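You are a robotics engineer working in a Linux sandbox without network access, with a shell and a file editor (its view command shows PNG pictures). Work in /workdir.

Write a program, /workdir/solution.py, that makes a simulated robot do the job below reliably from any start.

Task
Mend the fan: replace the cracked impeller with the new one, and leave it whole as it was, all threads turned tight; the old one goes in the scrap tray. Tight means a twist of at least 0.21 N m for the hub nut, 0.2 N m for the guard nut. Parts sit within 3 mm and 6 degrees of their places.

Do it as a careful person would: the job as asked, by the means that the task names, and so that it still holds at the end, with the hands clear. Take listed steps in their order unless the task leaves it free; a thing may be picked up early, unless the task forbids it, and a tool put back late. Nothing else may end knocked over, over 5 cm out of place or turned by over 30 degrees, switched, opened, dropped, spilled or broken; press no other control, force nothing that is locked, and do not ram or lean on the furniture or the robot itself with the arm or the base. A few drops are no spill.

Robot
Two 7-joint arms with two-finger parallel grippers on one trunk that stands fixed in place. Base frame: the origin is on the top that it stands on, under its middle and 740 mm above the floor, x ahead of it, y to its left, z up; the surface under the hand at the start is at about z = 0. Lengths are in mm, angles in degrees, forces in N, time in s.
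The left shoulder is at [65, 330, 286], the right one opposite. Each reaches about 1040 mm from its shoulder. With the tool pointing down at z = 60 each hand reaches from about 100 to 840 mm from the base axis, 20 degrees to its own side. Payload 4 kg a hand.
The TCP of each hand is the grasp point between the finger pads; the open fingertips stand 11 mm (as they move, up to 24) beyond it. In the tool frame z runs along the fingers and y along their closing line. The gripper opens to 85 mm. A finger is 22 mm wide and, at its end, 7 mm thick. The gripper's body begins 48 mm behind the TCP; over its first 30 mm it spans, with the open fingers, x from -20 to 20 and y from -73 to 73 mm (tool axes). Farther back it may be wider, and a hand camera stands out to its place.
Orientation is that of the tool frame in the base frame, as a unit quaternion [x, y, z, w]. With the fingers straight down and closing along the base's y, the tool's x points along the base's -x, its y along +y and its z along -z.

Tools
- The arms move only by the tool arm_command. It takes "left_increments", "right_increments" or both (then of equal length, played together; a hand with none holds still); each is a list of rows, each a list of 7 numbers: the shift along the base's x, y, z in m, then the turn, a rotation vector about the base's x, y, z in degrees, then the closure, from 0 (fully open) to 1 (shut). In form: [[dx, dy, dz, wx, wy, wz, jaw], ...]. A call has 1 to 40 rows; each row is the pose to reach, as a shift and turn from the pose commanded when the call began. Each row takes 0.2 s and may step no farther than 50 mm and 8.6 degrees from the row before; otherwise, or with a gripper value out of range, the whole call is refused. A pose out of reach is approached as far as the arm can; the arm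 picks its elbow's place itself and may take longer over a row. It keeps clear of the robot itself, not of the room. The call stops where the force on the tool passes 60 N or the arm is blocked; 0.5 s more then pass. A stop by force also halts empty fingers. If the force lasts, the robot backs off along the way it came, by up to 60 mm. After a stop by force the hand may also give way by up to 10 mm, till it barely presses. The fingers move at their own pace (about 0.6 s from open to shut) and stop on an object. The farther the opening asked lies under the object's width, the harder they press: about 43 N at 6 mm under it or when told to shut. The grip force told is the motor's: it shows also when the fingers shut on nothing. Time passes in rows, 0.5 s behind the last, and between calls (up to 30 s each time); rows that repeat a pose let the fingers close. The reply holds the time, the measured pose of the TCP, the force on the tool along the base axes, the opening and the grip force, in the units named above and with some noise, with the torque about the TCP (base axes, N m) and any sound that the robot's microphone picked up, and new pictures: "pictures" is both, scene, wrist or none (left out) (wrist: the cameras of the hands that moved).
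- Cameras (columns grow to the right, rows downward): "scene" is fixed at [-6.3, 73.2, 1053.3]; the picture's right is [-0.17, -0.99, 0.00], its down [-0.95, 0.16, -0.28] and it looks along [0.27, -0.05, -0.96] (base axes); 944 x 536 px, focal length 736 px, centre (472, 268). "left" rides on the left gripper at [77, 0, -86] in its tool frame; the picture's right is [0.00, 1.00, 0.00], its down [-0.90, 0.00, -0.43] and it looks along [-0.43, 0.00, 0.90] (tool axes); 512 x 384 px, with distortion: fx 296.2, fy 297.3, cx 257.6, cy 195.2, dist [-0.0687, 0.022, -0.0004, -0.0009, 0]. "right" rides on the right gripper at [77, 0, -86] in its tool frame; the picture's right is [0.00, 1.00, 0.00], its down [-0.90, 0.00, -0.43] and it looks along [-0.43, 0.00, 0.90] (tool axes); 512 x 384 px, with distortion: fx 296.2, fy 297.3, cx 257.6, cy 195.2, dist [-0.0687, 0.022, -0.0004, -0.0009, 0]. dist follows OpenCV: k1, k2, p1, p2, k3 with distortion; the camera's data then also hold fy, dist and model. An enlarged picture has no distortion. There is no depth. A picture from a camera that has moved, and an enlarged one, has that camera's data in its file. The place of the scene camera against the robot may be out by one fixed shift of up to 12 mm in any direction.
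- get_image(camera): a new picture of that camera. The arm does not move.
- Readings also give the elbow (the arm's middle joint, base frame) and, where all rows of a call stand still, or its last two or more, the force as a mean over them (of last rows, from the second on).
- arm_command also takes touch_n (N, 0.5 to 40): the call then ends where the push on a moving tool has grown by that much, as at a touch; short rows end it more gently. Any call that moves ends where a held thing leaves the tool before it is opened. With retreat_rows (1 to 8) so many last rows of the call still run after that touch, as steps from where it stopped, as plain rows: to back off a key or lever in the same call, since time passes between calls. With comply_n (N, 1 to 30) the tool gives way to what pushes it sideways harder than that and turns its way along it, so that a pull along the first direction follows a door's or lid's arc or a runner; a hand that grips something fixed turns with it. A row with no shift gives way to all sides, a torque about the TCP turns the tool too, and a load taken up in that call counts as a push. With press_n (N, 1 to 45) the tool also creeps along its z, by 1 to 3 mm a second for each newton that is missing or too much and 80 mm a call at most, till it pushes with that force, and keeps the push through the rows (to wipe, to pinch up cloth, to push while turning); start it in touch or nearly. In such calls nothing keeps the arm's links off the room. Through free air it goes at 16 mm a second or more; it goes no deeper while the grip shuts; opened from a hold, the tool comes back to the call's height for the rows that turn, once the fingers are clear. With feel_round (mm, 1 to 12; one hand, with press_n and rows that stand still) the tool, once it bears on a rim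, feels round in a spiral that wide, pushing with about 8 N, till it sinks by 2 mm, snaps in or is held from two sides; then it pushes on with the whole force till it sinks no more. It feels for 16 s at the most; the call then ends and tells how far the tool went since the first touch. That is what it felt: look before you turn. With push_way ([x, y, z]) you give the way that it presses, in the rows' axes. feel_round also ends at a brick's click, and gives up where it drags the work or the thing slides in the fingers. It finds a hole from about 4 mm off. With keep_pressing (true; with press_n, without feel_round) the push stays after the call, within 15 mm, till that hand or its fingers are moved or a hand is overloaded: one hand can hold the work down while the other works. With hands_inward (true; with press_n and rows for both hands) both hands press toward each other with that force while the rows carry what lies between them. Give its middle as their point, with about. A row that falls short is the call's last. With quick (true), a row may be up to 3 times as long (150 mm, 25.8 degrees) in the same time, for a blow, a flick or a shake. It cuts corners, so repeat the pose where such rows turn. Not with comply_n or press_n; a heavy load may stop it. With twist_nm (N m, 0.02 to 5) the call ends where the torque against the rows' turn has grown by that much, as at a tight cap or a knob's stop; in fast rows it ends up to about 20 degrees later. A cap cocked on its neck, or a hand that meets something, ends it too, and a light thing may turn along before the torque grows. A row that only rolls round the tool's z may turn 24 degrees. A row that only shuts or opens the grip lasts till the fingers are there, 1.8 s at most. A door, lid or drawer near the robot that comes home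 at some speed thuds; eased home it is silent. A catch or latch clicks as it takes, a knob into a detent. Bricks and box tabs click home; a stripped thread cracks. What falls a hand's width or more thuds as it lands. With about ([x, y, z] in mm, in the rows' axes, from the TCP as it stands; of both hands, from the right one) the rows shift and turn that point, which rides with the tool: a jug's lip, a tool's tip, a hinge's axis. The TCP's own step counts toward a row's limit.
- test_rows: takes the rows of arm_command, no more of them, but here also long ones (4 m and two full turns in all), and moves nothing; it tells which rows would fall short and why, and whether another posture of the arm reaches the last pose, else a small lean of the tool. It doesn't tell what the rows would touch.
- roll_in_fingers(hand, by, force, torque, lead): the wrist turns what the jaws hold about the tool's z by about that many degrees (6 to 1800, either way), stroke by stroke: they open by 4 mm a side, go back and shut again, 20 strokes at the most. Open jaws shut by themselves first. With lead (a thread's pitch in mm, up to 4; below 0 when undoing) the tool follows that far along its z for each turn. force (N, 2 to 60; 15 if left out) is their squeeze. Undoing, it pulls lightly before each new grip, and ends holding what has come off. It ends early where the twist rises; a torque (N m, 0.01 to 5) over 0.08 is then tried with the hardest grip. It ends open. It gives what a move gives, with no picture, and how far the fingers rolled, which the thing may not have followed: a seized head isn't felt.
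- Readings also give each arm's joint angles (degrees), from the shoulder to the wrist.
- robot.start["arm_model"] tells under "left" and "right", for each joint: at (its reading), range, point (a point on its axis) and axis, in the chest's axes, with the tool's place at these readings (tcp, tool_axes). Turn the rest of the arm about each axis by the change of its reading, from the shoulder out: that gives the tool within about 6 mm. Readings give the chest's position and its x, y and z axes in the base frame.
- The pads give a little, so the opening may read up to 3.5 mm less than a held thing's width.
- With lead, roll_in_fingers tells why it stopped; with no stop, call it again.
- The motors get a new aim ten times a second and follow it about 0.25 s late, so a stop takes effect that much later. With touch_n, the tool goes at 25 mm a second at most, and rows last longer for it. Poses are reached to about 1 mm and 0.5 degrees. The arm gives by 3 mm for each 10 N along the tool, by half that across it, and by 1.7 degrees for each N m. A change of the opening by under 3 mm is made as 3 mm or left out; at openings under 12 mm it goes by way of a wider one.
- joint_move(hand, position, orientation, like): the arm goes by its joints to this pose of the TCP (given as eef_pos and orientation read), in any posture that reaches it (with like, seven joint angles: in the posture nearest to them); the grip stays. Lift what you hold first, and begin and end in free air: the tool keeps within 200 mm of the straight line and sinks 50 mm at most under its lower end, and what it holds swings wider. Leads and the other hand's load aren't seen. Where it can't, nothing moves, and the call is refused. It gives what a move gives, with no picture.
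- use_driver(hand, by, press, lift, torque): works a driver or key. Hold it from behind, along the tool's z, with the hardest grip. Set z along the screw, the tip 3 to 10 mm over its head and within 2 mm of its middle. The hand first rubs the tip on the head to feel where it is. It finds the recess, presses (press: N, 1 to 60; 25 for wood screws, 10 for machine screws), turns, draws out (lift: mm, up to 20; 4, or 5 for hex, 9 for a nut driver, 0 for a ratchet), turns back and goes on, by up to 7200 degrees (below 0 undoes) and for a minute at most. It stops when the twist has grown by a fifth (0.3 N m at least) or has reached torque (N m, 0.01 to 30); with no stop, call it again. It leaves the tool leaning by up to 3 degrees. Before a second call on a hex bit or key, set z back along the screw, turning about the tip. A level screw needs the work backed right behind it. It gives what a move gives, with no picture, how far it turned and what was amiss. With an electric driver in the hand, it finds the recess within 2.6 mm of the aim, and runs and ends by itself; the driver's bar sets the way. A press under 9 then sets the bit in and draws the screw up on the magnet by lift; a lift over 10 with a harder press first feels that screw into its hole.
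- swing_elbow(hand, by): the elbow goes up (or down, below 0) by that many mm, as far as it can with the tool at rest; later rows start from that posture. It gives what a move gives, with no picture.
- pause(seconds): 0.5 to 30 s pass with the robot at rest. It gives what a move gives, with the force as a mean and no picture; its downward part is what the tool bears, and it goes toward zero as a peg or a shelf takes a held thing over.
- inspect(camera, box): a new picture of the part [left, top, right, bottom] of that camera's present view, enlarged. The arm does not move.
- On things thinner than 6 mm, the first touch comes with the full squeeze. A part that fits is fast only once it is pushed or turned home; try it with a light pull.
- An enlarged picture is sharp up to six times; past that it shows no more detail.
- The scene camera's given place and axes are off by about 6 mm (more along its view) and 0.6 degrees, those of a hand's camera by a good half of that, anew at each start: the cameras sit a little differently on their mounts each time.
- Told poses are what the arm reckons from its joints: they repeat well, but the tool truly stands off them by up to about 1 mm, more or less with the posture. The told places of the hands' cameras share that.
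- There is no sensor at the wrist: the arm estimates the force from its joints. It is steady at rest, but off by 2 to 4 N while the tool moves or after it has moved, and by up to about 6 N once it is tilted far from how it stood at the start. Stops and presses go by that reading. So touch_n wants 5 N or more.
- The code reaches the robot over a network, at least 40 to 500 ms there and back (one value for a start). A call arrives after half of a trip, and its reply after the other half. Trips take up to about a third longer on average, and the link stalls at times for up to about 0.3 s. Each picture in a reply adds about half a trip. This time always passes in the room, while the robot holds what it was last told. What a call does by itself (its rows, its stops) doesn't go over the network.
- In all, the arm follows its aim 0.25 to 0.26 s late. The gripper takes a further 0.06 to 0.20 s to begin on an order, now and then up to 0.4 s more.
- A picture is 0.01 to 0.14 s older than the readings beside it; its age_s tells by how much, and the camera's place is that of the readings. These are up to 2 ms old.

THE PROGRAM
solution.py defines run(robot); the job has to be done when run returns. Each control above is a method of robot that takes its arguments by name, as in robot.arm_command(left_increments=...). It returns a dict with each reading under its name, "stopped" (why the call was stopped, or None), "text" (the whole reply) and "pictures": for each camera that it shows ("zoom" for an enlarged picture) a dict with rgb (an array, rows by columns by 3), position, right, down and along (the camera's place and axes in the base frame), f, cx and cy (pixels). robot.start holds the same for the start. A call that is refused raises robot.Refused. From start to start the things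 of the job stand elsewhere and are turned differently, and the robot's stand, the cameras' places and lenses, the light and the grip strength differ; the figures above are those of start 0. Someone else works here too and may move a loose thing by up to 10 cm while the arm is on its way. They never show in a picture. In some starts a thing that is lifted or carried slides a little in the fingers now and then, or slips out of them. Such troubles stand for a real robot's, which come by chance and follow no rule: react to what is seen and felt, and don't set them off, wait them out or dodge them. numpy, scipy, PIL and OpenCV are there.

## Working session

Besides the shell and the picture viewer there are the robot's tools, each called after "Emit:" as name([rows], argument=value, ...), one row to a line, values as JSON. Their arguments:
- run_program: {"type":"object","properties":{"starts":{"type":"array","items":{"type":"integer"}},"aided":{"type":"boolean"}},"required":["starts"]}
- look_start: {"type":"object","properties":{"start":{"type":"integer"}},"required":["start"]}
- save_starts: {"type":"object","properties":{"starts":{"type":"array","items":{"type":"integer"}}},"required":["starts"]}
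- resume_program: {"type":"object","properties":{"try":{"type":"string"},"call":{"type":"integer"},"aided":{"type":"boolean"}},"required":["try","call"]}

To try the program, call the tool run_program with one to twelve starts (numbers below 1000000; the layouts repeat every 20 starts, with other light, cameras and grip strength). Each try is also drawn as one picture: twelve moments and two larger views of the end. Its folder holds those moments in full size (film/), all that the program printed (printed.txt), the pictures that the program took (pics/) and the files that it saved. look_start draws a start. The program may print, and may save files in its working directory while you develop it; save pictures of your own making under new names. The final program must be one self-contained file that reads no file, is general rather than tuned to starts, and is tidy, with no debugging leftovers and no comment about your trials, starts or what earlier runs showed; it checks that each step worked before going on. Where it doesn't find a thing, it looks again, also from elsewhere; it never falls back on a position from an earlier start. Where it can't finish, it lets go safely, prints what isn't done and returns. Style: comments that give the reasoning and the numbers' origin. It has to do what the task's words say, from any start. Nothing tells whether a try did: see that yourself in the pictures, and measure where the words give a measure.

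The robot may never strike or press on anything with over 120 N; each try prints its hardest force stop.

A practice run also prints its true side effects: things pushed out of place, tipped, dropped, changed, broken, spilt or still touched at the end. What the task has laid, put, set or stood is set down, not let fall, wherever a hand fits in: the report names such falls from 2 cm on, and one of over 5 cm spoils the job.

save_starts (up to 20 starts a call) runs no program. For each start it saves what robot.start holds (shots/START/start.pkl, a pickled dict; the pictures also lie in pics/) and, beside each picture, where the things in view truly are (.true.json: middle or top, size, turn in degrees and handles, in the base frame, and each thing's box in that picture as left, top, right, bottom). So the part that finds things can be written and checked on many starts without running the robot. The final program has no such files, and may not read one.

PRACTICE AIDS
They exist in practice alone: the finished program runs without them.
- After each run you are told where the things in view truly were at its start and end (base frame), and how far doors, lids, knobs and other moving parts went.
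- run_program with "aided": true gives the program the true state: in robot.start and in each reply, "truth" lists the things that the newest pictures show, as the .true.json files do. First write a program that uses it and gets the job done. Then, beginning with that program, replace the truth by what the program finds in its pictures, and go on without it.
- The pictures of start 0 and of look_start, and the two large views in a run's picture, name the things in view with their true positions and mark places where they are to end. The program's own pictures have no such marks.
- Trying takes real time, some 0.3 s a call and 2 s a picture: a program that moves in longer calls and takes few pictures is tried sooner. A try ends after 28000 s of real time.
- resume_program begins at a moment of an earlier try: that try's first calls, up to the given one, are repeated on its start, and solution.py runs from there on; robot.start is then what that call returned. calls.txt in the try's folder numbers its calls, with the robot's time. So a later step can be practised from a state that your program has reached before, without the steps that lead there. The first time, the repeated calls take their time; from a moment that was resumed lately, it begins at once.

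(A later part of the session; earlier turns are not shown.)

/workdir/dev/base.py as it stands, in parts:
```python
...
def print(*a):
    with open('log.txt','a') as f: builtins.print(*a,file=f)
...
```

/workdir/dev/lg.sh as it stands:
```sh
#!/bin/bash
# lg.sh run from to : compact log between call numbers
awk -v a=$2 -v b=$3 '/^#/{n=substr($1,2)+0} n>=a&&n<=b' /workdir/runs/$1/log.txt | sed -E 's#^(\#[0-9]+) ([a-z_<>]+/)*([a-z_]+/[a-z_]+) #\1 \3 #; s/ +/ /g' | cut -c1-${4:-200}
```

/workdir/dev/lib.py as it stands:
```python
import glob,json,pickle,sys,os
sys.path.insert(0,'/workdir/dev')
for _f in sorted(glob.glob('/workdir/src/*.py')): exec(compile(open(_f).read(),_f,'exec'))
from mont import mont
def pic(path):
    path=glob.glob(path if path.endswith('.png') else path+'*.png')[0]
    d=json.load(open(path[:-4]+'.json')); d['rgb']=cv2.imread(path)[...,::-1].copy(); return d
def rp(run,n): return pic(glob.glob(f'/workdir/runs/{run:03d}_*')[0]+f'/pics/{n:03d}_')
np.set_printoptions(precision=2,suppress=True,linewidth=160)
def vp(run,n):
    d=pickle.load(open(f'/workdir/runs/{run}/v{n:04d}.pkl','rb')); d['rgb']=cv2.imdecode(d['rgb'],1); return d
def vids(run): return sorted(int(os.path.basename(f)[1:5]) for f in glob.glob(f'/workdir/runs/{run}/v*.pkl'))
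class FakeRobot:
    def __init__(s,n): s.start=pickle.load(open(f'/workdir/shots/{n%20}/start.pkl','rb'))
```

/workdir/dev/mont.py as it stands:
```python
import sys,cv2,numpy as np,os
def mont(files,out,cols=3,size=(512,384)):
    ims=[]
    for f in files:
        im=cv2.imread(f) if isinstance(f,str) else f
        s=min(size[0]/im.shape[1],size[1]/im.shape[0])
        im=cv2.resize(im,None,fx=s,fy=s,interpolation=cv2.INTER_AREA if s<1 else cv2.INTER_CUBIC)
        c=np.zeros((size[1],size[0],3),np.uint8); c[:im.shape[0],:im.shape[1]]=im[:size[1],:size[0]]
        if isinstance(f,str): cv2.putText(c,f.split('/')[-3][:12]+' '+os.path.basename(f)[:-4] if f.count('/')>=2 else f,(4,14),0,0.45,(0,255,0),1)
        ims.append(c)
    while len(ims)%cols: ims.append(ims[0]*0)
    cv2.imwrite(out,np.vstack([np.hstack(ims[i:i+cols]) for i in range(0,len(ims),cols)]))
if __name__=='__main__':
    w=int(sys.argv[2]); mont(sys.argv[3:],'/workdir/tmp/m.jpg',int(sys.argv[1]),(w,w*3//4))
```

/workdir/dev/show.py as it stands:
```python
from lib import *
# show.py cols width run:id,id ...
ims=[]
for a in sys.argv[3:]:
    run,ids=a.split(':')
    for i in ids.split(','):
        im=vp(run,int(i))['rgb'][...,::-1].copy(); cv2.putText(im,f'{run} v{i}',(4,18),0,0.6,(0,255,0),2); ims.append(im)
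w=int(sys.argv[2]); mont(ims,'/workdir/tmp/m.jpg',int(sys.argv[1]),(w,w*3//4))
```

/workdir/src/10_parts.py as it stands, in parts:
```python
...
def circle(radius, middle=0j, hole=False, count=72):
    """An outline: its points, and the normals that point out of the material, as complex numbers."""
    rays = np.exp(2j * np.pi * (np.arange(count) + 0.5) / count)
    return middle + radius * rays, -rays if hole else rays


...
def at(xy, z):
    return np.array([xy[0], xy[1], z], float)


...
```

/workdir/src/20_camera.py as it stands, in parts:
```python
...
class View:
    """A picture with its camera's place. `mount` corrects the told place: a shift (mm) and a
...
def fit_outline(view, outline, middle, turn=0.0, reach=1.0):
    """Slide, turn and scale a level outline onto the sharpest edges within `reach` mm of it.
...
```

View /workdir/tmp/m.jpg

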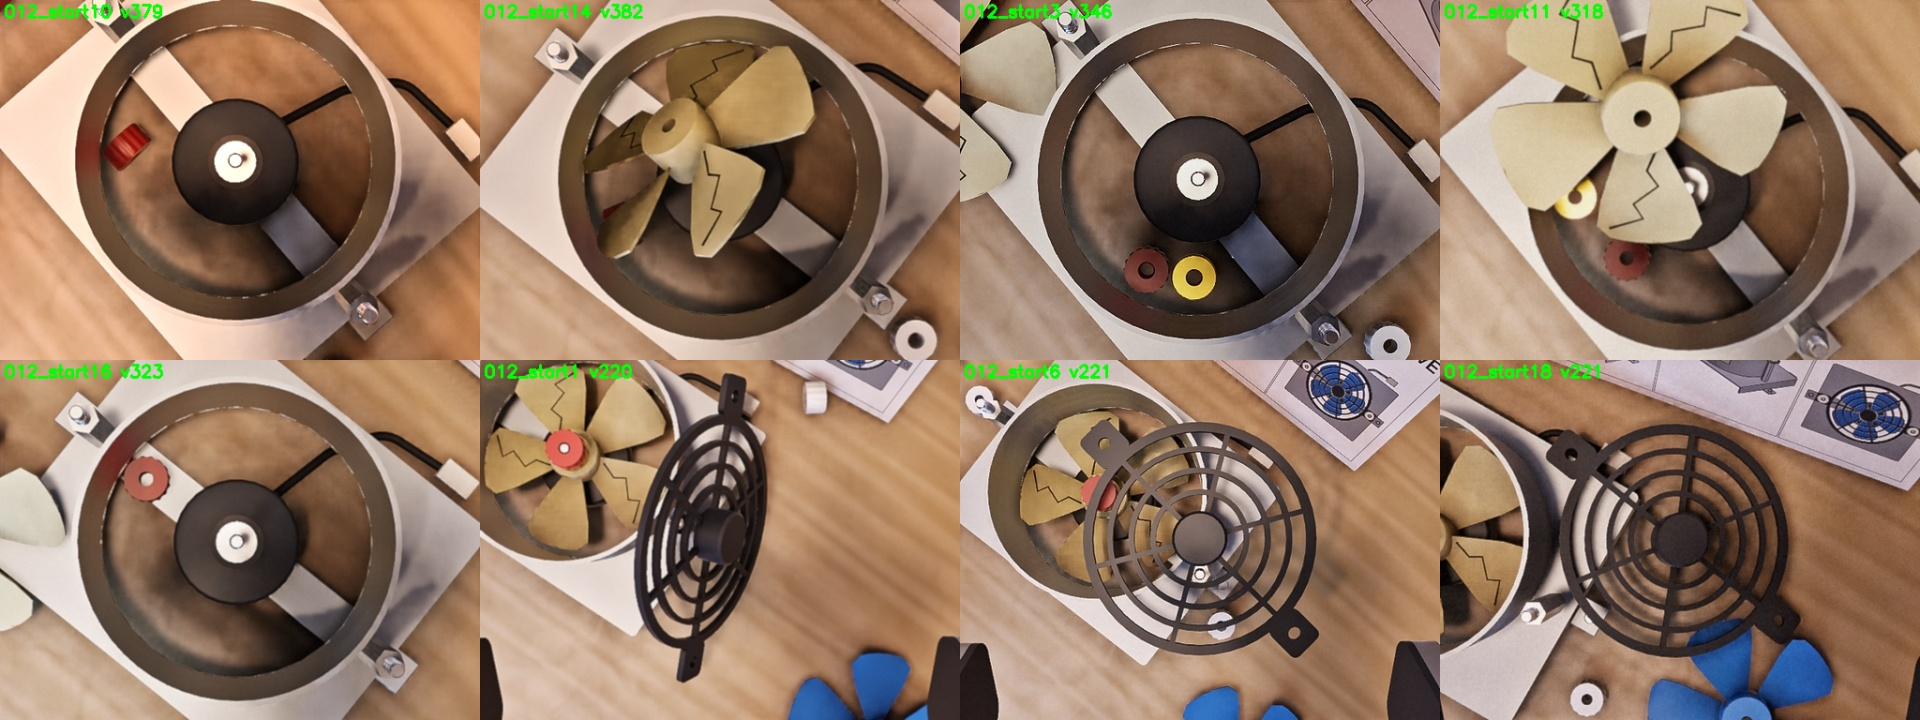

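```bash
cd /workdir; dev/lg.sh 012_start7 200 216 170 | sed 's/q\[[-0-9 ]*\]//' | head -40; cd dev; python3 - <<'E'
from lib import *
import re
r='012_start16'; p=vp(r,323); v=View(p)
c=np.array([325,-120,0.])
for name,rad,z in (('motor',37,28),('rim in',80,100),('rim out',84,100),('hole',78,20)):
    best=max((fit_outline(v,circle(rad),at(c+[dx,dy,0],z),0,3) for dx in (-4,0,4) for dy in (-4,0,4)),key=lambda f:f.share); print(name,best.middle,best.scale*rad,best.share)
E
python3 show.py 3 500 012_start7:$(grep -o "find_guard \[v[0-9]*" ../runs/012_start7/log.txt | tail -3 | sed 's/.*v//' | tr '\n' ',' | sed 's/,$//')
```

```text
#200 get_image {'camera': 'right'}
 == find_guard [v200, [275.44 29.65 105. ], 15] -> [Fit([275.32 29.86 105. ] t90.34 s1.015 sh0.60)]
 == sight [, guard, 15] -> True
#201 grip/move t382.2 p[275.2 29.5 154.9] e[-0.23 -0.11 -179.89] F[0.5 -0.2 1.9] Tz -0.02 w54.3 g0.2  
#202 lower/move t384.3 p[275.2 29.4 130.2] e[-0.23 -0.11 -179.89] F[0.5 -0.6 1.4] Tz -0.03 w54.3 g0.0  
#203 settle/move t385.2 p[275.7 30.5 130.8] e[0.34 0.11 -179.89] F[0.2 -1.0 1.2] Tz 0.04 w54.3 g0.1  
#204 settle/move t386.1 p[274.6 29.3 129.6] e[-0.23 -0.11 -179.89] F[0.5 -0.4 1.5] Tz 0.04 w54.3 g0.1  
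#205 settle/move t387.1 p[275.5 30.8 131.1] e[0.0 0.34 -179.89] F[-0.1 0.1 1.1] Tz 0.04 w54.3 g0.0  
#206 grip/set_opening t388.1 p[275.5 30.6 130.9] e[0.11 0.34 -179.89] F[-0.5 -0.3 3.8] Tz -0.09 w40.0 g47.3  
>> sight [, guard, 4]
#207 get_image {'camera': 'right'}
 == find_guard [v207, [275.32 29.86 105. ], 4] -> [Fit([275.15 30.27 105. ] t90.37 s1.015 sh0.52)]
 == sight [, guard, 4] -> True
>> lay_aside []
 == free_spot [, guard, [275.44 29.65 0. ]] -> [ 495.44 -345.35 0. ]
>> set_down [, [ 495.44 -345.35 0. ]]
 == best_twist [, guard, [ 495.98 -345.1 30.9 ], 54, [0, 30, -30, 60, -60, 90, -90, 120, -120]] -> 0
>> travel [, [ 495.98 -345.1 65.9 ], 0, 0.00]
 == route [, [275.32 29.86 130.42], [ 495.98 -345.1 65.9 ], 125] -> [ 395.44 -250.35]
#208 travel/move t389.8 p[275.5 30.2 179.4] e[0.11 0.23 -179.89] F[-0.7 -0.1 0.0] Tz -0.01 w40.8 g46.9  
#209 travel/glide t393.3 p[496.4 -344.5 179.4] e[0.57 0.35 178.05] F[0.6 0.0 -1.3] Tz 0.01 w40.8 g46.8  EXTRA ['heard: thud']
#210 travel/move t395.2 p[495.8 -344.9 66.7] e[0.11 0.0 177.94] F[-0.2 -1.5 0.4] Tz 0.05 w40.8 g46.5  
>> slid []
>> sight [, guard, 8]
#211 get_image {'camera': 'right'}
 TRUE fan guard (496.0, -345.0, 44.0) -93.0 9
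 TRUE guard nut (318.0, 169.0, 8.0) -99.0 180
 == find_guard [v211, [ 495.26 -345.21 40.8 ], 8] -> [Fit([ 496.4 -347.44 40.8 ] t82.60 s1.003 sh0.35)]
 == sight [, guard, 8] -> True
 == slid [] -> [[1.23 2.19 0. ], -5.72]
#212 lower/move t398.1 p[497.0 -344.9 43.5] e[-0.24 0.45 177.94] F[1.1 -0.9 0.0] Tz -0.02 w40.5 g47.0  STOP stopped in row 9 (right hand): the for
#213 lower/move t399.0 p[495.9 -344.7 43.0] e[-0.35 0.11 177.94] F[2.1 -0.9 3.4] Tz -0.05 w40.5 g47.0  
#214 lower/move t400.0 p[495.3 -345.2 43.5] e[-0.11 -0.23 178.05] F[1.0 -1.6 3.0] Tz -0.01 w40.5 g47.0  
 == set_down [, [ 495.44 -345.35 0. ]] -> False
 !! free_spot Stuck there is no room on the bench for the guard
 !! lay_aside Stuck there is no room on the bench for the guard
 !! handle Stuck there is no room on the bench for the guard
 !! take_off Stuck there is no room on the bench for the guard
Traceback (most recent call last):
 File "solution.py", line 1208, in run
motor [ 324.01 -119.65   28.  ] 36.711906082026545 0.6666666666666666
rim in [ 323.54 -118.83  100.  ] 79.52786975452536 1.0
rim out [ 325.34 -117.96  100.  ] 81.36029211091405 0.5502648428783115
hole [ 322.96 -118.69   20.  ] 79.94238557472924 0.8194444444444444
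```

View /workdir/tmp/m.jpg

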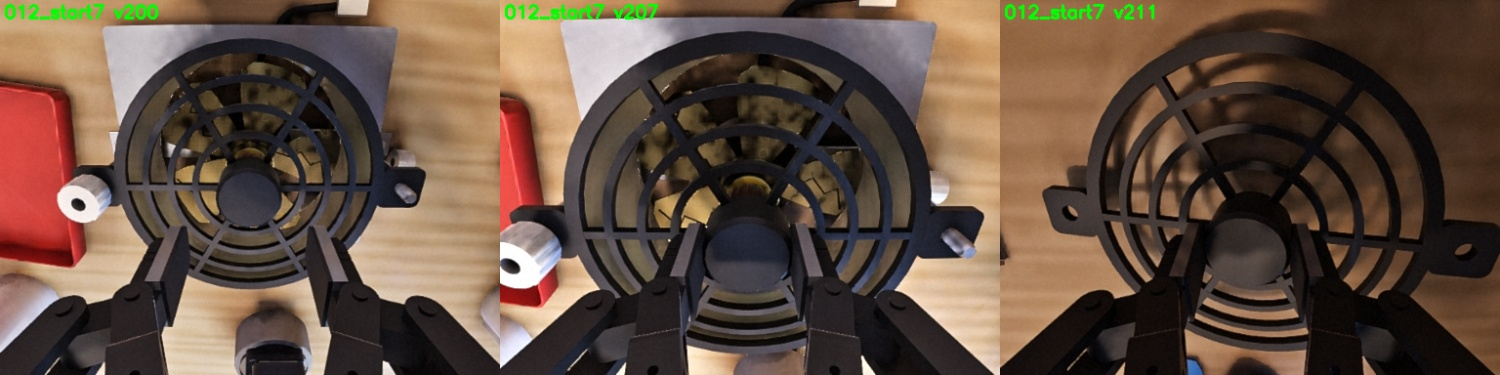

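```bash
cd /workdir; wc -l src/*.py dev/*; cat src/00_head.py src/10_parts.py src/20_camera.py
```

```text
   18 src/00_head.py
   98 src/10_parts.py
  245 src/20_camera.py
  211 src/30_hand.py
  102 src/40_bench.py
  423 src/50_job.py
  106 dev/base.py
    2 dev/build.sh
    3 dev/lg.sh
   14 dev/lib.py
   14 dev/mont.py
   16 dev/p1.py
   26 dev/p2.py
   20 dev/p3.py
   33 dev/p4.py
   19 dev/p5.py
   21 dev/p6.py
   23 dev/p7.py
   22 dev/p8.py
    8 dev/show.py
    3 dev/sub.py
   23 dev/t1.py
   18 dev/t2.py
    9 dev/t3.py
   29 dev/t4.py
   66 dev/tail.py
   50 dev/x1.py
 1622 total
"""Swap the fan's cracked impeller for the new one.

The leaflet stacks the fan as: impeller, collar and hub nut on the shaft, then the guard and its two
nuts on the studs. One arm takes that stack down, lays the parts on bare bench, scraps the old
impeller and builds the stack up again; the other arm stands aside. Every loose thing is looked for
anew just before it is gripped, since it may have been moved or have slipped.

Lengths are in mm and angles in degrees, in the base frame. Heights count from the bench top, on
which both the robot and the fan stand.
"""
from collections import namedtuple

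import cv2
import numpy as np
from scipy import ndimage
from scipy.optimize import least_squares
from scipy.spatial.transform import Rotation as Rot

# ---------------------------------------------------------------- the fan's parts

def circle(radius, middle=0j, hole=False, count=72):
    """An outline: its points, and the normals that point out of the material, as complex numbers."""
    rays = np.exp(2j * np.pi * (np.arange(count) + 0.5) / count)
    return middle + radius * rays, -rays if hole else rays


def line(start, end, count=12):
    """A straight outline with the material on its left."""
    return np.linspace(start, end, count), np.full(count, -1j * (end - start) / abs(end - start))


def joined(*outlines):
    return tuple(np.concatenate(half) for half in zip(*outlines))


def turned(outline, *turns):
    return joined(*[[half * np.exp(1j * np.radians(turn)) for half in outline] for turn in turns])


def washer(radius, bore):
    return joined(circle(radius), circle(bore, hole=True))


# All sizes below are measured on the parts, in close views of the hand camera or by touch.
# The guard: wire rings and six spokes, and two lugs with the holes for the studs.
STUD_RADIUS = 100.0
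GUARD_RINGS = joined(*[washer(*radii) for radii in ((36.2, 32), (52.2, 48), (68.2, 64), (85.5, 78.5))])
GUARD_SPOKES = turned(joined(line(38 - 2j, 77 - 2j), line(77 + 2j, 38 + 2j)), *range(0, 360, 60))
GUARD_LUGS = turned(joined(line(88 - 14.5j, 109 - 14.5j, 30), line(114.5 - 9j, 114.5 + 9j, 20),
                           line(109 + 14.5j, 88 + 14.5j, 30)), 0, 180)
# An impeller: five blades, each between two radial edges 48 degrees apart.
BLADE_PITCH = 72
BLADE_EDGES = turned(joined(turned(line(30, 64), -24), turned(line(64, 30), 24)), *range(0, 360, BLADE_PITCH))

# outline: edges of the flat face that is looked for; face: its height over the part's foot;
# width: across the grip; tips: the fingertips' height over the foot in a grip, just clear of what
# lies under them; span: greatest radius; tint: ranges of log(red / green) and log(green / blue).
Kind = namedtuple("Kind", "outline face height width tips span tint")
GUARD_NUT = Kind(washer(12.25, 4.25), 16, 16, 26, 3.5, 13, ((-0.25, 0.25), (-0.35, 0.35)))
HUB_NUT = Kind(washer(13.25, 4.25), 15, 15, 27.5, 3, 14, ((0.35, 9), (-0.5, 0.5)))
COLLAR = Kind(washer(13.25, 4.3), 10, 10, 27.5, 2, 14, ((-0.1, 0.5), (0.3, 9)))
OLD_IMPELLER = Kind(washer(18.25, 4.3), 28, 28, 37.5, 18.5, 76, ((-0.15, 0.35), (-0.1, 0.8)))
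NEW_IMPELLER = OLD_IMPELLER._replace(tint=((-9, 0.05), (-9, -0.15)))
GUARD = Kind(joined(GUARD_RINGS, GUARD_SPOKES, GUARD_LUGS), 5, 22, 40, 8.5, 115, None)

# Heights of the parts' feet in the whole fan, and of the tips of the pins that they slide over.
IMPELLER_Z, COLLAR_Z, HUB_NUT_Z, SHAFT_TIP = 34.0, 62.0, 72.0, 86.0
GUARD_Z, GUARD_NUT_Z, STUD_TIP = 100.0, 105.0, 119.0
PLATE_Z, PLATE_HALF = 20.0, (115, 100)      # the base plate, along and across the line of the studs
SHROUD_RADIUS = 87
PITCH = 1.25                                # all three threads are right-handed M8
TRAY_HALF, TRAY_RIM, TRAY_FLOOR = 95, 28.0, 4.0
UP = np.array([0.0, 0.0, 1.0])


class Part:
    """A loose part. `foot` is the middle of its underside and `turn` its heading, as last known."""

    def __init__(self, name, kind, foot, turn=0.0):
        self.name, self.kind = name, kind
        self.foot, self.turn = np.array(foot, float), turn

    @property
    def face(self):
        return self.foot + self.kind.face * UP


class Slipped(Exception):
    """The held part has left the fingers."""


class Stuck(Exception):
    """The job can't go on."""


def wrap(angle, period=360):
    return (angle + period / 2) % period - period / 2


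def heading(vector):
    return float(np.degrees(np.arctan2(vector[1], vector[0])))


def direction(angle):
    return np.array([np.cos(np.radians(angle)), np.sin(np.radians(angle)), 0.0])


def at(xy, z):
    return np.array([xy[0], xy[1], z], float)


def apart(a, b):
    """Level distance."""
    return float(np.hypot(a[0] - b[0], a[1] - b[1]))


# ---------------------------------------------------------------- cameras

class View:
    """A picture with its camera's place. `mount` corrects the told place: a shift (mm) and a
    turn (degrees), both in the camera's own axes."""

    def __init__(self, picture, mount=np.zeros(6)):
        self.picture = picture
        self.rgb = np.ascontiguousarray(picture["rgb"], dtype=np.uint8)
        told = Rot.from_matrix(np.column_stack([picture[k] for k in ("right", "down", "along")]))
        self.origin = np.asarray(picture["position"], float) + told.apply(mount[:3])
        self.axes = (told * Rot.from_rotvec(mount[3:], degrees=True)).as_matrix()
        self.focal = np.array([picture["f"], picture.get("fy", picture["f"])], float)
        self.centre = np.array([picture["cx"], picture["cy"]], float)
        self.dist = np.asarray(picture.get("dist", np.zeros(5)), float)
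        self.size = np.array(self.rgb.shape[1::-1])

    def project(self, points):
        """Pixels of points; those behind or far beside the camera land outside the picture."""
        q = (np.asarray(points, float) - self.origin) @ self.axes
        depth = np.maximum(q[..., 2], 1e-3)
        x, y = q[..., 0] / depth, q[..., 1] / depth
        r2 = x * x + y * y
        k1, k2, p1, p2, k3 = self.dist
        s2 = np.minimum(r2, 2.0)
        gain = 1 + s2 * (k1 + s2 * (k2 + s2 * k3))
        bent = np.stack([x * gain + 2 * p1 * x * y + p2 * (r2 + 2 * x * x),
                         y * gain + p1 * (r2 + 2 * y * y) + 2 * p2 * x * y], -1)
        return np.where((r2 < 2.0)[..., None], bent * self.focal + self.centre, -1e4)

    def sees(self, points, border=0):
        px = self.project(points)
        return ((px >= border) & (px <= self.size - 1 - border)).all(-1)

    def sample(self, points, image=None):
        """The picture's values at a 2-D array of points."""
        px = self.project(points).astype(np.float32)
        return cv2.remap(self.rgb if image is None else image, px[..., 0], px[..., 1],
                         cv2.INTER_LINEAR, borderMode=cv2.BORDER_REPLICATE)

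    def pixel_size(self, point):
        """How many mm a pixel covers at that point."""
        return max(float((np.asarray(point) - self.origin) @ self.axes[:, 2]), 1.0) / self.focal[0]

    def tones(self, point, blur):
        """The picture blurred by `blur` mm at that point, on a log scale, so that an edge counts
        the same in shadow as in light."""
        sigma = max(blur / self.pixel_size(point), 0.6)
        return np.log(cv2.GaussianBlur(self.rgb.astype(np.float32), (0, 0), sigma) + 25)

    def at_height(self, point, z):
        """The point at height z on the same line of sight."""
        ray = np.asarray(point, float) - self.origin
        return self.origin + ray * (z - self.origin[2]) / ray[2]


class Patch:
    """A level square of points, `step` mm apart: columns run along x, rows along y."""

    def __init__(self, middle, half, step):
        n = int(round(half / step))
        offsets = np.arange(-n, n + 1) * step
        x, y = np.meshgrid(middle[0] + offsets, middle[1] + offsets)
        self.middle, self.step = np.array(middle, float), step
        self.points = np.stack([x, y, np.full_like(x, middle[2], dtype=float)], -1)

    def distance(self, xy):
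        return np.hypot(self.points[..., 0] - xy[0], self.points[..., 1] - xy[1])

    def box(self, xy, turn, half_along, half_across):
        """The cells inside a turned rectangle."""
        offset = self.points - at(xy, 0)
        return (np.abs(offset @ direction(turn)) <= half_along) & (np.abs(offset @ direction(turn + 90)) <= half_across)

    def peak(self, score):
        cell = np.unravel_index(np.argmax(score), score.shape)
        return self.points[cell].copy(), float(score[cell])

    def read(self, values, xy, outside):
        """Values of the cells under the given places."""
        cell = np.rint((np.asarray(xy)[..., :2] - self.points[0, 0, :2]) / self.step).astype(int)
        inside = ((cell >= 0) & (cell < len(values))).all(-1)
        cell = np.clip(cell, 0, len(values) - 1)
        return np.where(inside, values[cell[..., 1], cell[..., 0]], outside)


# ---------------------------------------------------------------- finding outlines

def edge_field(view, patch, floor=0.012):
    """Edge directions on a patch as complex numbers of twice the angle: near 1 in size at any clear
    edge, whatever its colours, and near 0 where the change per cell is under `floor`."""
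    image = view.sample(patch.points, view.tones(patch.middle, 0.8 * patch.step))
    slope = (cv2.Sobel(image, cv2.CV_32F, 1, 0) + 1j * cv2.Sobel(image, cv2.CV_32F, 0, 1)) / 8
    field = (slope ** 2).sum(-1) / ((np.abs(slope) ** 2).sum(-1) + floor ** 2)
    return field * view.sees(patch.points, 2)


def outline_score(field, step, outline):
    """How well the edges follow the outline if its middle is at each cell: 1 at best, 0 by chance."""
    points, normals = outline
    n = int(np.abs(points).max() / step) + 2
    kernel = np.zeros((2 * n + 1, 2 * n + 1), np.complex64)
    cells = (np.rint(points.imag / step).astype(int) + n, np.rint(points.real / step).astype(int) + n)
    np.add.at(kernel, cells, normals ** 2 / len(points))
    return sum(cv2.filter2D(np.ascontiguousarray(f, np.float32), -1, np.ascontiguousarray(k),
                            borderType=cv2.BORDER_CONSTANT)
               for f, k in ((field.real, kernel.real), (field.imag, kernel.imag)))


Fit = namedtuple("Fit", "middle turn scale share")


def fit_outline(view, outline, middle, turn=0.0, reach=1.0):
    """Slide, turn and scale a level outline onto the sharpest edges within `reach` mm of it.
    `share` is the part of the outline that ends up on an edge."""
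    fine = max(0.12, 0.5 * view.pixel_size(middle))
    tones = view.tones(middle, fine)
    place, scale = complex(middle[0], middle[1]), 1.0
    for span in (max(reach, 4 * fine), max(0.6 * reach, 4 * fine), 4 * fine):
        arms, normals = turned(outline, turn)
        across = np.linspace(-span, span, 41)
        probe = (place + scale * arms)[:, None] + normals[:, None] * across
        probe = np.stack([probe.real, probe.imag, np.full(probe.shape, middle[2], float)], -1)
        slope = ndimage.gaussian_filter1d(view.sample(probe, tones), 0.7 * fine / (across[1] - across[0]),
                                          axis=1, order=1, mode="nearest")
        slope = np.linalg.norm(slope, axis=-1) * fine / (across[1] - across[0])
        best = slope.argmax(1)
        offset = across[best]
        trust = np.minimum(slope.max(1) / 0.012, 1) * view.sees(probe[:, 20], 2)
        effect = np.column_stack([normals.real, normals.imag, (arms / normals).real, (1j * arms / normals).real])
        change = np.zeros(4)
        for spread in np.geomspace(span, fine, 6):
            weight = trust / (1 + ((offset - effect @ change) / spread) ** 2) ** 2
            change = np.linalg.solve(effect.T * weight @ effect + 1e-3 * np.eye(4), effect.T * weight @ offset)
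        place += complex(change[0], change[1])
        scale += change[2]
        turn += np.degrees(change[3])
    share = float(np.mean(trust * (np.abs(offset - effect @ change) < 1.5 * fine)))
    return Fit(np.array([place.real, place.imag, middle[2]]), turn, scale, share)


def best_turn(view, outline, middle, period, blur):
    """The heading at which an outline with a known middle fits best."""
    patch = Patch(middle, np.abs(outline[0]).max() + 3, 1.0)
    field = edge_field(view, patch, floor=0.05)
    scores = []
    for turn in range(period):
        points, normals = turned(outline, turn)
        under = patch.read(field, middle[:2] + np.column_stack([points.real, points.imag]), 0)
        scores.append((under / normals ** 2).real.mean())
    return float(np.argmax(ndimage.gaussian_filter1d(scores, blur, mode="wrap")))


def tints(view, patch):
    """log(red / green) and log(green / blue) on a patch: colour apart from brightness."""
    tones = view.sample(patch.points, view.tones(patch.middle, 0.4 * patch.step))
    return tones[..., 0] - tones[..., 1], tones[..., 1] - tones[..., 2]


def local_mean(values, mask):
    kernel = mask.astype(np.float32)
    return cv2.filter2D(values.astype(np.float32), -1, kernel / kernel.sum(), borderType=cv2.BORDER_CONSTANT)


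# ---------------------------------------------------------------- finding things

def find_round(view, kind, near, within):
    """Fits of a round part's top face within that distance of `near` and at its height, best first."""
    radii = np.abs(kind.outline[0])
    step = float(np.clip(0.8 * view.pixel_size(near), 0.3, 1.0))
    patch = Patch(near, within + radii.max() + 3, step)
    score = outline_score(edge_field(view, patch), step, kind.outline) * (patch.distance(near) < within)
    reach = Patch(np.zeros(3), radii.max(), step).distance((0, 0))
    face = (reach > radii.min() + 1) & (reach < radii.max() - 1)
    for tint, (low, high) in zip(tints(view, patch), kind.tint):
        tint = local_mean(tint, face)
        score *= (tint > low) & (tint < high)
    fits = []
    for _ in range(4):
        middle, best = patch.peak(score)
        if best < 0.45:
            break
        score *= patch.distance(middle) > radii.max()
        fit = fit_outline(view, kind.outline, middle)
        if fit.share > 0.5 and abs(fit.scale - 1) < 0.11:
            fits.append(fit)
    return fits


def find_guard(view, near, within):
    """Fits of the guard's top face: its rings give the middle, its lugs the heading."""
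    step = float(np.clip(view.pixel_size(near), 1.0, 1.5))
    patch = Patch(near, within + SHROUD_RADIUS, step)
    score = outline_score(edge_field(view, patch, floor=0.03), step, GUARD_RINGS)
    middle, best = patch.peak(score * (patch.distance(near) < within))
    if best < 0.3:
        return []
    fit = Fit(middle, best_turn(view, joined(GUARD_SPOKES, GUARD_LUGS), middle, 180, 1), 1, 0)
    for reach in (2.5, 1.0):
        # The guard is black all over, so where a side faces the camera, the edge that shows is the
        # lower one, and it appears nearer to the camera than the upper one.
        points, normals = GUARD.outline
        eye = complex(*(view.origin - fit.middle)[:2]) * np.exp(-1j * np.radians(fit.turn))
        shift = (eye - points) * GUARD.face / (view.origin[2] - near[2] + GUARD.face)
        shown = points + shift * ((shift / normals).real > 0)
        fit = fit_outline(view, (shown, normals), fit.middle, fit.turn, reach)
    return [fit] if fit.share > 0.3 and abs(fit.scale - 1) < 0.06 else []


def find(view, kind, near, within):
    return find_guard(view, near, within) if kind is GUARD else find_round(view, kind, near, within)


def blade_turn(view, foot):
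    """The heading of an impeller's blades, whose mean height over its foot is 9 mm."""
    return best_turn(view, BLADE_EDGES, foot + 9 * UP, BLADE_PITCH, 3)


def spot_new_impeller(view, near, within):
    """The new impeller from afar, as a blue disc with no blue round it: (score, foot)."""
    patch = Patch(at(near, 9), within + 110, 3.0)
    red, yellow = tints(view, patch)
    blue = (red < -0.12) & (red + yellow < -0.5) & view.sees(patch.points)
    reach = Patch(np.zeros(3), 110, patch.step).distance((0, 0))
    score = local_mean(blue, reach < NEW_IMPELLER.span) - 3 * local_mean(blue, (reach > 82) & (reach < 110))
    middle, best = patch.peak(score * (patch.distance(near) < within))
    return best, at(middle, 0)


def spot_tray(view, near, within):
    """The tray, as a red square with no red round it: (score, middle, heading). The score is the share
    of the square that shows red, so a part of it may be hidden."""
    patch = Patch(at(near, TRAY_RIM), within + 170, 3.0)
    red, yellow = tints(view, patch)
    red = (red > 0.45) & (yellow < 0.45 * red) & view.sees(patch.points)
    stencil = Patch(np.zeros(3), 170, patch.step)
    found = []
    for turn in range(0, 90, 3):
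        inside, around = (stencil.box((0, 0), turn, half, half) for half in (TRAY_HALF + 2, TRAY_HALF + 25))
        score = local_mean(red, inside) - local_mean(red, around & ~inside)
        middle, best = patch.peak(cv2.GaussianBlur(score, (0, 0), 1) * (patch.distance(near) < within))
        found.append((best, at(middle, TRAY_FLOOR), turn))
    return max(found, key=lambda item: item[0])
```

```bash
cd /workdir; cat src/30_hand.py src/40_bench.py
```

```text
# ---------------------------------------------------------------- the arm

# From the arm's model: shoulder to elbow, elbow to wrist, wrist to TCP.
UPPER_ARM, FOREARM, HAND_LENGTH = 420.8, 314.4, 309.5
# The wrist can be 243 to 735 mm from the shoulder; these limits keep the elbow off its ends.
WRIST_RANGE = (268, 715)
CAMERA_TILT = 25.5      # the tool's tilt at which its camera looks straight down
HAND_RADIUS = 110       # the camera's corner is the hand's farthest point from the tool's axis
FULL_OPENING = 85.0


def attitude(yaw, tilt):
    """Fingers down, turned by `yaw`; with a tilt above 0 they lean toward the camera's side."""
    return Rot.from_euler("ZY", [yaw, tilt + 180], degrees=True)


def tip_reach(opening):
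    """How far the fingertips stand beyond the TCP. They swing on 57 mm links: 10 mm open, 23.7 shut."""
    return float(np.sqrt(57.15 ** 2 - (opening / 2 - 4.9) ** 2) - 33.2)


class Hand:
    """One arm. Its heading is often given as `twist`, the yaw against the arm's own plane: at 0 the
    camera is on the side away from the arm's base and the last joint in the middle of its range."""

    def __init__(self, robot, side):
        self.robot, self.side, self.reply = robot, side, robot.start
        model = robot.start["arm_model"][side]
        self.shoulder = np.array(robot.start["chest position"]) + at(model["point"][0], model["point"][1][2])
        self.mirror = float(np.sign(model["axis"][0][2]))       # the left arm's joints count the other way
        self.opening = FULL_OPENING
        self.held_width = 0.0
        self.mount = np.zeros(6)
        self.take_readings_as_aim()
        view = View(robot.start["pictures"][side])
        self.camera_place = self.rotation.inv().apply(view.origin - self.position)
        self.camera_axes = self.rotation.inv().as_matrix() @ view.axes
        self.lens = view

    def read(self, name):
        return self.reply[f"{self.side}_{name}"]

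    @property
    def position(self):
        return np.array(self.read("eef_pos"), float)

    @property
    def rotation(self):
        return Rot.from_quat(self.read("orientation"))

    def take_readings_as_aim(self):
        self.aim, self.aim_rotation = self.position, self.rotation
        self.yaw = heading(self.rotation.apply([0, 1, 0])) - 90
        self.tilt = float(np.degrees(np.arcsin(self.rotation.apply([1, 0, 0])[2])))

    # ---- reach

    def yaw_for(self, place, twist):
        return heading(place - self.shoulder) - 180 + twist

    def twist_for(self, place, yaw):
        return wrap(yaw - self.yaw_for(place, 0))

    @property
    def twist(self):
        return self.twist_for(self.aim, self.yaw)

    def wrist(self, place, yaw, tilt):
        """The wrist's place, counted from the shoulder."""
        return place - attitude(yaw, tilt).apply([0, 0, HAND_LENGTH]) - self.shoulder

    def reaches(self, place, twist=0.0, tilt=0.0):
        return WRIST_RANGE[0] <= np.linalg.norm(self.wrist(place, self.yaw_for(place, twist), tilt)) <= WRIST_RANGE[1]

    def least_tilt(self, place):
        """The least tilt, at twist 0, that brings a place too near or too far into reach; else None."""
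        return next((tilt for tilt in sorted(range(-32, 33), key=abs) if self.reaches(place, 0, tilt)), None)

    # ---- moving

    def play(self, shifts, turns, **options):
        """Send rows. Returns whether they ran to their end."""
        jaw = 1 - self.opening / FULL_OPENING
        rows = [[float(value) for value in (*(shift / 1000), *turn, jaw)] for shift, turn in zip(shifts, turns)]
        self.reply = self.robot.arm_command(**{f"{self.side}_increments": rows}, **options)
        if self.reply["stopped"]:
            yaw, tilt = self.yaw, self.tilt
            self.take_readings_as_aim()
            if np.linalg.norm(turns[-1]) < 1:
                self.yaw, self.tilt = yaw, tilt
        else:
            self.aim = self.aim + shifts[-1]
            self.aim_rotation = Rot.from_rotvec(turns[-1], degrees=True) * self.aim_rotation
        return self.went_through()

    def went_through(self):
        if self.read("width") < self.held_width - 3:
            raise Slipped
        return not self.reply["stopped"]

    def follow(self, poses, **options):
        """Go through (place, yaw, tilt) poses, a row each. 20 rows a call keep its turn under 180 degrees."""
        for first in range(0, len(poses), 20):
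            batch = poses[first:first + 20]
            turns = [(attitude(*pose[1:]) * self.aim_rotation.inv()).as_rotvec(degrees=True) for pose in batch]
            if not self.play([pose[0] - self.aim for pose in batch], turns, **options):
                return False
            self.yaw, self.tilt = batch[-1][1:]
        return True

    def move(self, place, step=25, **options):
        """Straight to a place, keeping the attitude."""
        count = int(np.linalg.norm(place - self.aim) / step) + 1
        return self.follow([(p, self.yaw, self.tilt) for p in np.linspace(self.aim, place, count + 1)[1:]], **options)

    def glide(self, corners, twist, tilt):
        """Along straight stretches through `corners`, with twist and tilt changing evenly on the way."""
        corners = np.array([self.aim, *corners])
        way = np.cumsum([0, *np.linalg.norm(np.diff(corners, axis=0), axis=1) + 1e-3])
        count = int(way[-1] / 35) + 1
        while True:
            shares = np.linspace(0, 1, count + 1)
            places = np.column_stack([np.interp(shares * way[-1], way, axis) for axis in corners.T])
            yaws = [self.yaw_for(p, t) for p, t in zip(places, self.twist + shares * (twist - self.twist))]
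            tilts = self.tilt + shares * (tilt - self.tilt)
            if np.hypot(wrap(np.diff(yaws)), np.diff(tilts)).max() < 7.5:       # a row may turn 8.6 degrees
                return self.follow(list(zip(places, yaws, tilts))[1:])
            count += 1

    def swing(self, place, twist, tilt):
        """To a pose by the joints, ending with the elbow straight up. That keeps the elbow away from
        the walls, and the same posture gives the same error of the told pose at each visit."""
        yaw = self.yaw_for(place, twist)
        wrist = self.wrist(place, yaw, tilt)
        length = np.linalg.norm(wrist)
        elbow = np.arccos(np.clip((length ** 2 - UPPER_ARM ** 2 - FOREARM ** 2) / (2 * UPPER_ARM * FOREARM), -1, 1))
        lean = np.degrees(np.arccos(wrist[2] / length) - np.arcsin(FOREARM * np.sin(elbow) / length))
        posture = [self.mirror * heading(wrist), lean, 0, np.degrees(elbow), 0,
                   180 - lean - np.degrees(elbow), self.mirror * twist]
        try:
            self.reply = self.robot.joint_move(hand=self.side, position=place.tolist(), like=[float(q) for q in posture],
                                               orientation=attitude(yaw, tilt).as_quat().tolist())
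        except self.robot.Refused:
            return False
        self.take_readings_as_aim()
        if not self.reply["stopped"]:
            self.aim, self.aim_rotation, self.yaw, self.tilt = place, attitude(yaw, tilt), yaw, tilt
        return self.went_through()

    def settle(self, place):
        """Go to a place close by and work off what is left, as poses are reached only to about 1 mm."""
        for _ in range(3):
            self.aim, self.aim_rotation = self.position, self.rotation
            self.move(place)
            if np.linalg.norm(self.position - place) < 0.35:
                break

    def lower(self, z, force=6):
        """Straight down to z or until something bears the tool. Returns the height reached."""
        goal = at(self.aim, z)
        for _ in range(6):
            if self.move(goal, step=4, touch_n=force):
                break
            # The force is only an estimate, so a touch counts when 2 mm more of aim (7 N) move nothing.
            touched = self.position[2]
            self.move(at(goal, touched - 2))
            if touched - self.position[2] < 0.8:
                touched = self.position[2]
                self.move(at(goal, touched - 0.5))
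                return touched
        return self.position[2]

    def roll(self, angle, rise=0.0, **options):
        """Turn about the upright tool. The last joint makes 14 degrees a row; more would swing the elbow."""
        shares = np.linspace(0, 1, int(abs(angle) / 14) + 2)[1:, None]
        yaw, tilt, place = self.yaw, self.tilt, self.aim
        if self.play(shares * rise * UP, shares * angle * UP, **options):
            self.yaw = yaw + angle
            return True
        self.tilt = tilt
        return False

    def set_opening(self, opening):
        """Returns the width reached."""
        self.opening, self.held_width = float(opening), 0.0
        self.play([np.zeros(3)], [np.zeros(3)])
        return self.read("width")

    def torque(self):
        """About the upright; a mean, as single readings scatter by 0.05 N m and more."""
        readings = []
        for _ in range(10):
            self.reply = self.robot.pause(seconds=0.5)
            readings.append(self.read("ft_torque")[2])
        return float(np.mean(readings))

    # ---- looking

    def look(self):
        return View(self.robot.get_image(camera=self.side)["pictures"][self.side], self.mount)

    def look_closely(self, point, half):
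        """An enlarged picture of what lies within `half` mm of a point."""
        q = (self.rotation.inv().apply(point - self.position) - self.camera_place) @ self.camera_axes
        middle = q[:2] / q[2] * self.lens.focal + self.lens.centre
        size = np.minimum(half / q[2] * self.lens.focal * [4 / 3, 1], self.lens.size / 2 - 1)
        middle = np.clip(middle, size, self.lens.size - 1 - size)
        box = [int(value) for value in (*(middle - size), *(middle + size))]
        return View(self.robot.inspect(camera=self.side, box=box)["pictures"]["zoom"], self.mount)


# ---------------------------------------------------------------- the bench

TALL = 280      # whatever is neither bare bench nor a known thing counts as tall as the standing leaflet


class Bench:
    """A height map round the fan: where parts can be laid down, and where the hand can pass."""

    def __init__(self, fan, fan_turn, hand):
        self.fan, self.fan_turn, self.hand = at(fan, 0), fan_turn, hand
        self.patch = Patch(self.fan, 700, 5.0)
        self.bare = np.zeros(self.patch.points.shape[:2], bool)
        self.tray, self.tray_turn = None, 0.0
        self.parts = []
        self.room = None

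    def note_bare(self, view):
        """Mark what has the bench's colour, which is the commonest one round the fan."""
        patch = self.patch
        px = view.project(patch.points)
        # The open fingers fill the picture's lower corners.
        seen = view.sees(patch.points, 3) & ((px[..., 1] < 235) | (np.abs(px[..., 0] - view.centre[0]) < 90))
        red, yellow = tints(view, patch)
        sample = seen & (patch.distance(self.fan) < 500) & (yellow > 0.1)
        if sample.any():
            usual = np.median(yellow[sample])
            self.bare |= (seen & (np.abs(red - np.median(red[sample])) < 0.2)
                          & (yellow > 0.4 * usual) & (yellow < usual + 0.35))

    def known_heights(self, without=None):
        patch = self.patch
        heights = np.zeros(self.bare.shape)
        # The plate's screw tabs and its cable stand out by 25 mm.
        heights[patch.box(self.fan, self.fan_turn, PLATE_HALF[0] + 25, PLATE_HALF[1] + 25)] = 1
        heights[patch.box(self.fan, self.fan_turn, *PLATE_HALF)] = PLATE_Z
        heights[patch.box(self.tray, self.tray_turn, TRAY_HALF, TRAY_HALF)] = TRAY_RIM
        heights[patch.box(self.tray, self.tray_turn, TRAY_HALF - 6, TRAY_HALF - 6)] = TRAY_FLOOR
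        heights[patch.distance(self.fan) < SHROUD_RADIUS] = GUARD_Z
        heights[patch.box(self.fan, self.fan_turn, GUARD.span, 15)] = STUD_TIP
        for part in self.parts:
            if part is not without:
                under = patch.distance(part.foot) < part.kind.span
                heights[under] = np.maximum(heights[under], part.foot[2] + part.kind.height)
        return heights

    def distance_from(self, cells):
        return ndimage.distance_transform_edt(~cells) * self.patch.step

    def close_survey(self):
        """`room` is each cell's distance from the nearest unknown thing. Fringes of known things and
        specks under 20 mm (grain, stains) don't count."""
        unknown = ~self.bare & (self.distance_from(self.known_heights() > 0) > 15)
        self.room = self.distance_from(ndimage.binary_opening(unknown | ndimage.binary_closing(unknown, iterations=2), np.ones((4, 4))))

    def free_spot(self, part, near):
        """The place closest to `near` where the upright hand can lay the part down and take it again."""
        patch, heights = self.patch, self.known_heights(without=part)
        reach = patch.distance(self.hand.shoulder)
        lacks = [max(part.kind.span + 35, HAND_RADIUS) - self.room,
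                 HAND_RADIUS - 20 - self.distance_from(heights > 50),
                 max(part.kind.span + 25, 55) - self.distance_from(heights > 0)]   # 55: the open fingers
        cost = patch.distance(near) + 30 * sum(np.maximum(lack, 0) for lack in lacks)
        cost[(reach < WRIST_RANGE[0] + 10) | (reach > WRIST_RANGE[1] - 50)] = np.inf
        spot = patch.peak(-cost)[0]
        if max(patch.read(lack, spot, 0) for lack in lacks) > 15:
            raise Stuck(f"there is no room on the bench for the {part.name}")
        return spot

    def route(self, start, end, radius):
        """The shortest way with one corner that keeps `radius` from unknown things and stays out of
        the ring round the arm's base, or as much of both as its two ends allow."""
        corners = np.vstack([[(start + end) / 2], self.patch.points[::4, ::4].reshape(-1, 3)])[:, None, :2]
        shares = np.linspace(0, 1, 20)[:, None]
        ways = np.concatenate([start[:2] + shares * (corners - start[:2]), corners + shares * (end[:2] - corners)], 1)
        cost = np.linalg.norm(np.diff(ways, axis=1), axis=-1).sum(1)
        for lack in (radius - self.patch.read(self.room, ways, 0),
                     WRIST_RANGE[0] - np.linalg.norm(ways - self.hand.shoulder[:2], axis=-1)):
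            cost += 30 * np.maximum(lack.max(1) - max(0, lack[0, 0], lack[0, -1]), 0)
        return ways[np.argmin(np.round(cost))]

    def highest_along(self, way, radius, without):
        near = np.any([self.patch.distance(point) < radius for point in way], axis=0)
        return self.known_heights(without)[near].max(initial=0)

    def best_twist(self, part, place, opening, twists, tilt=0.0):
        """Of these twists, the first that keeps the hand at `place` clearest of its surroundings."""
        heights = np.where(self.room > 0, self.known_heights(without=part), TALL)
        heights = ndimage.maximum_filter(heights, 3)
        tips = tip_reach(opening)
        # Corners of the fingertips, the fingers' links, the gripper's body and the camera, in tool axes.
        shell = [(sx * x, sy * y, z) for sx in (-1, 0, 1) for sy in (-1, 1) for x, y, z in
                 ((11, opening / 2, tips), (11, opening / 2 + 8, tips), (14, opening / 2 + 22, -10),
                  (20, 55, -35), (20, 73, -48), (42, 20, -78))]
        shell += [(x, y, -72) for x in (60, 85, 108) for y in (-24, 0, 24)]

        def hits(twist):
            points = place + attitude(self.hand.yaw_for(place, twist), tilt).apply(shell)
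            return int(np.sum(points[:, 2] < self.patch.read(heights, points, 0)))

        return min(twists, key=hits)
```

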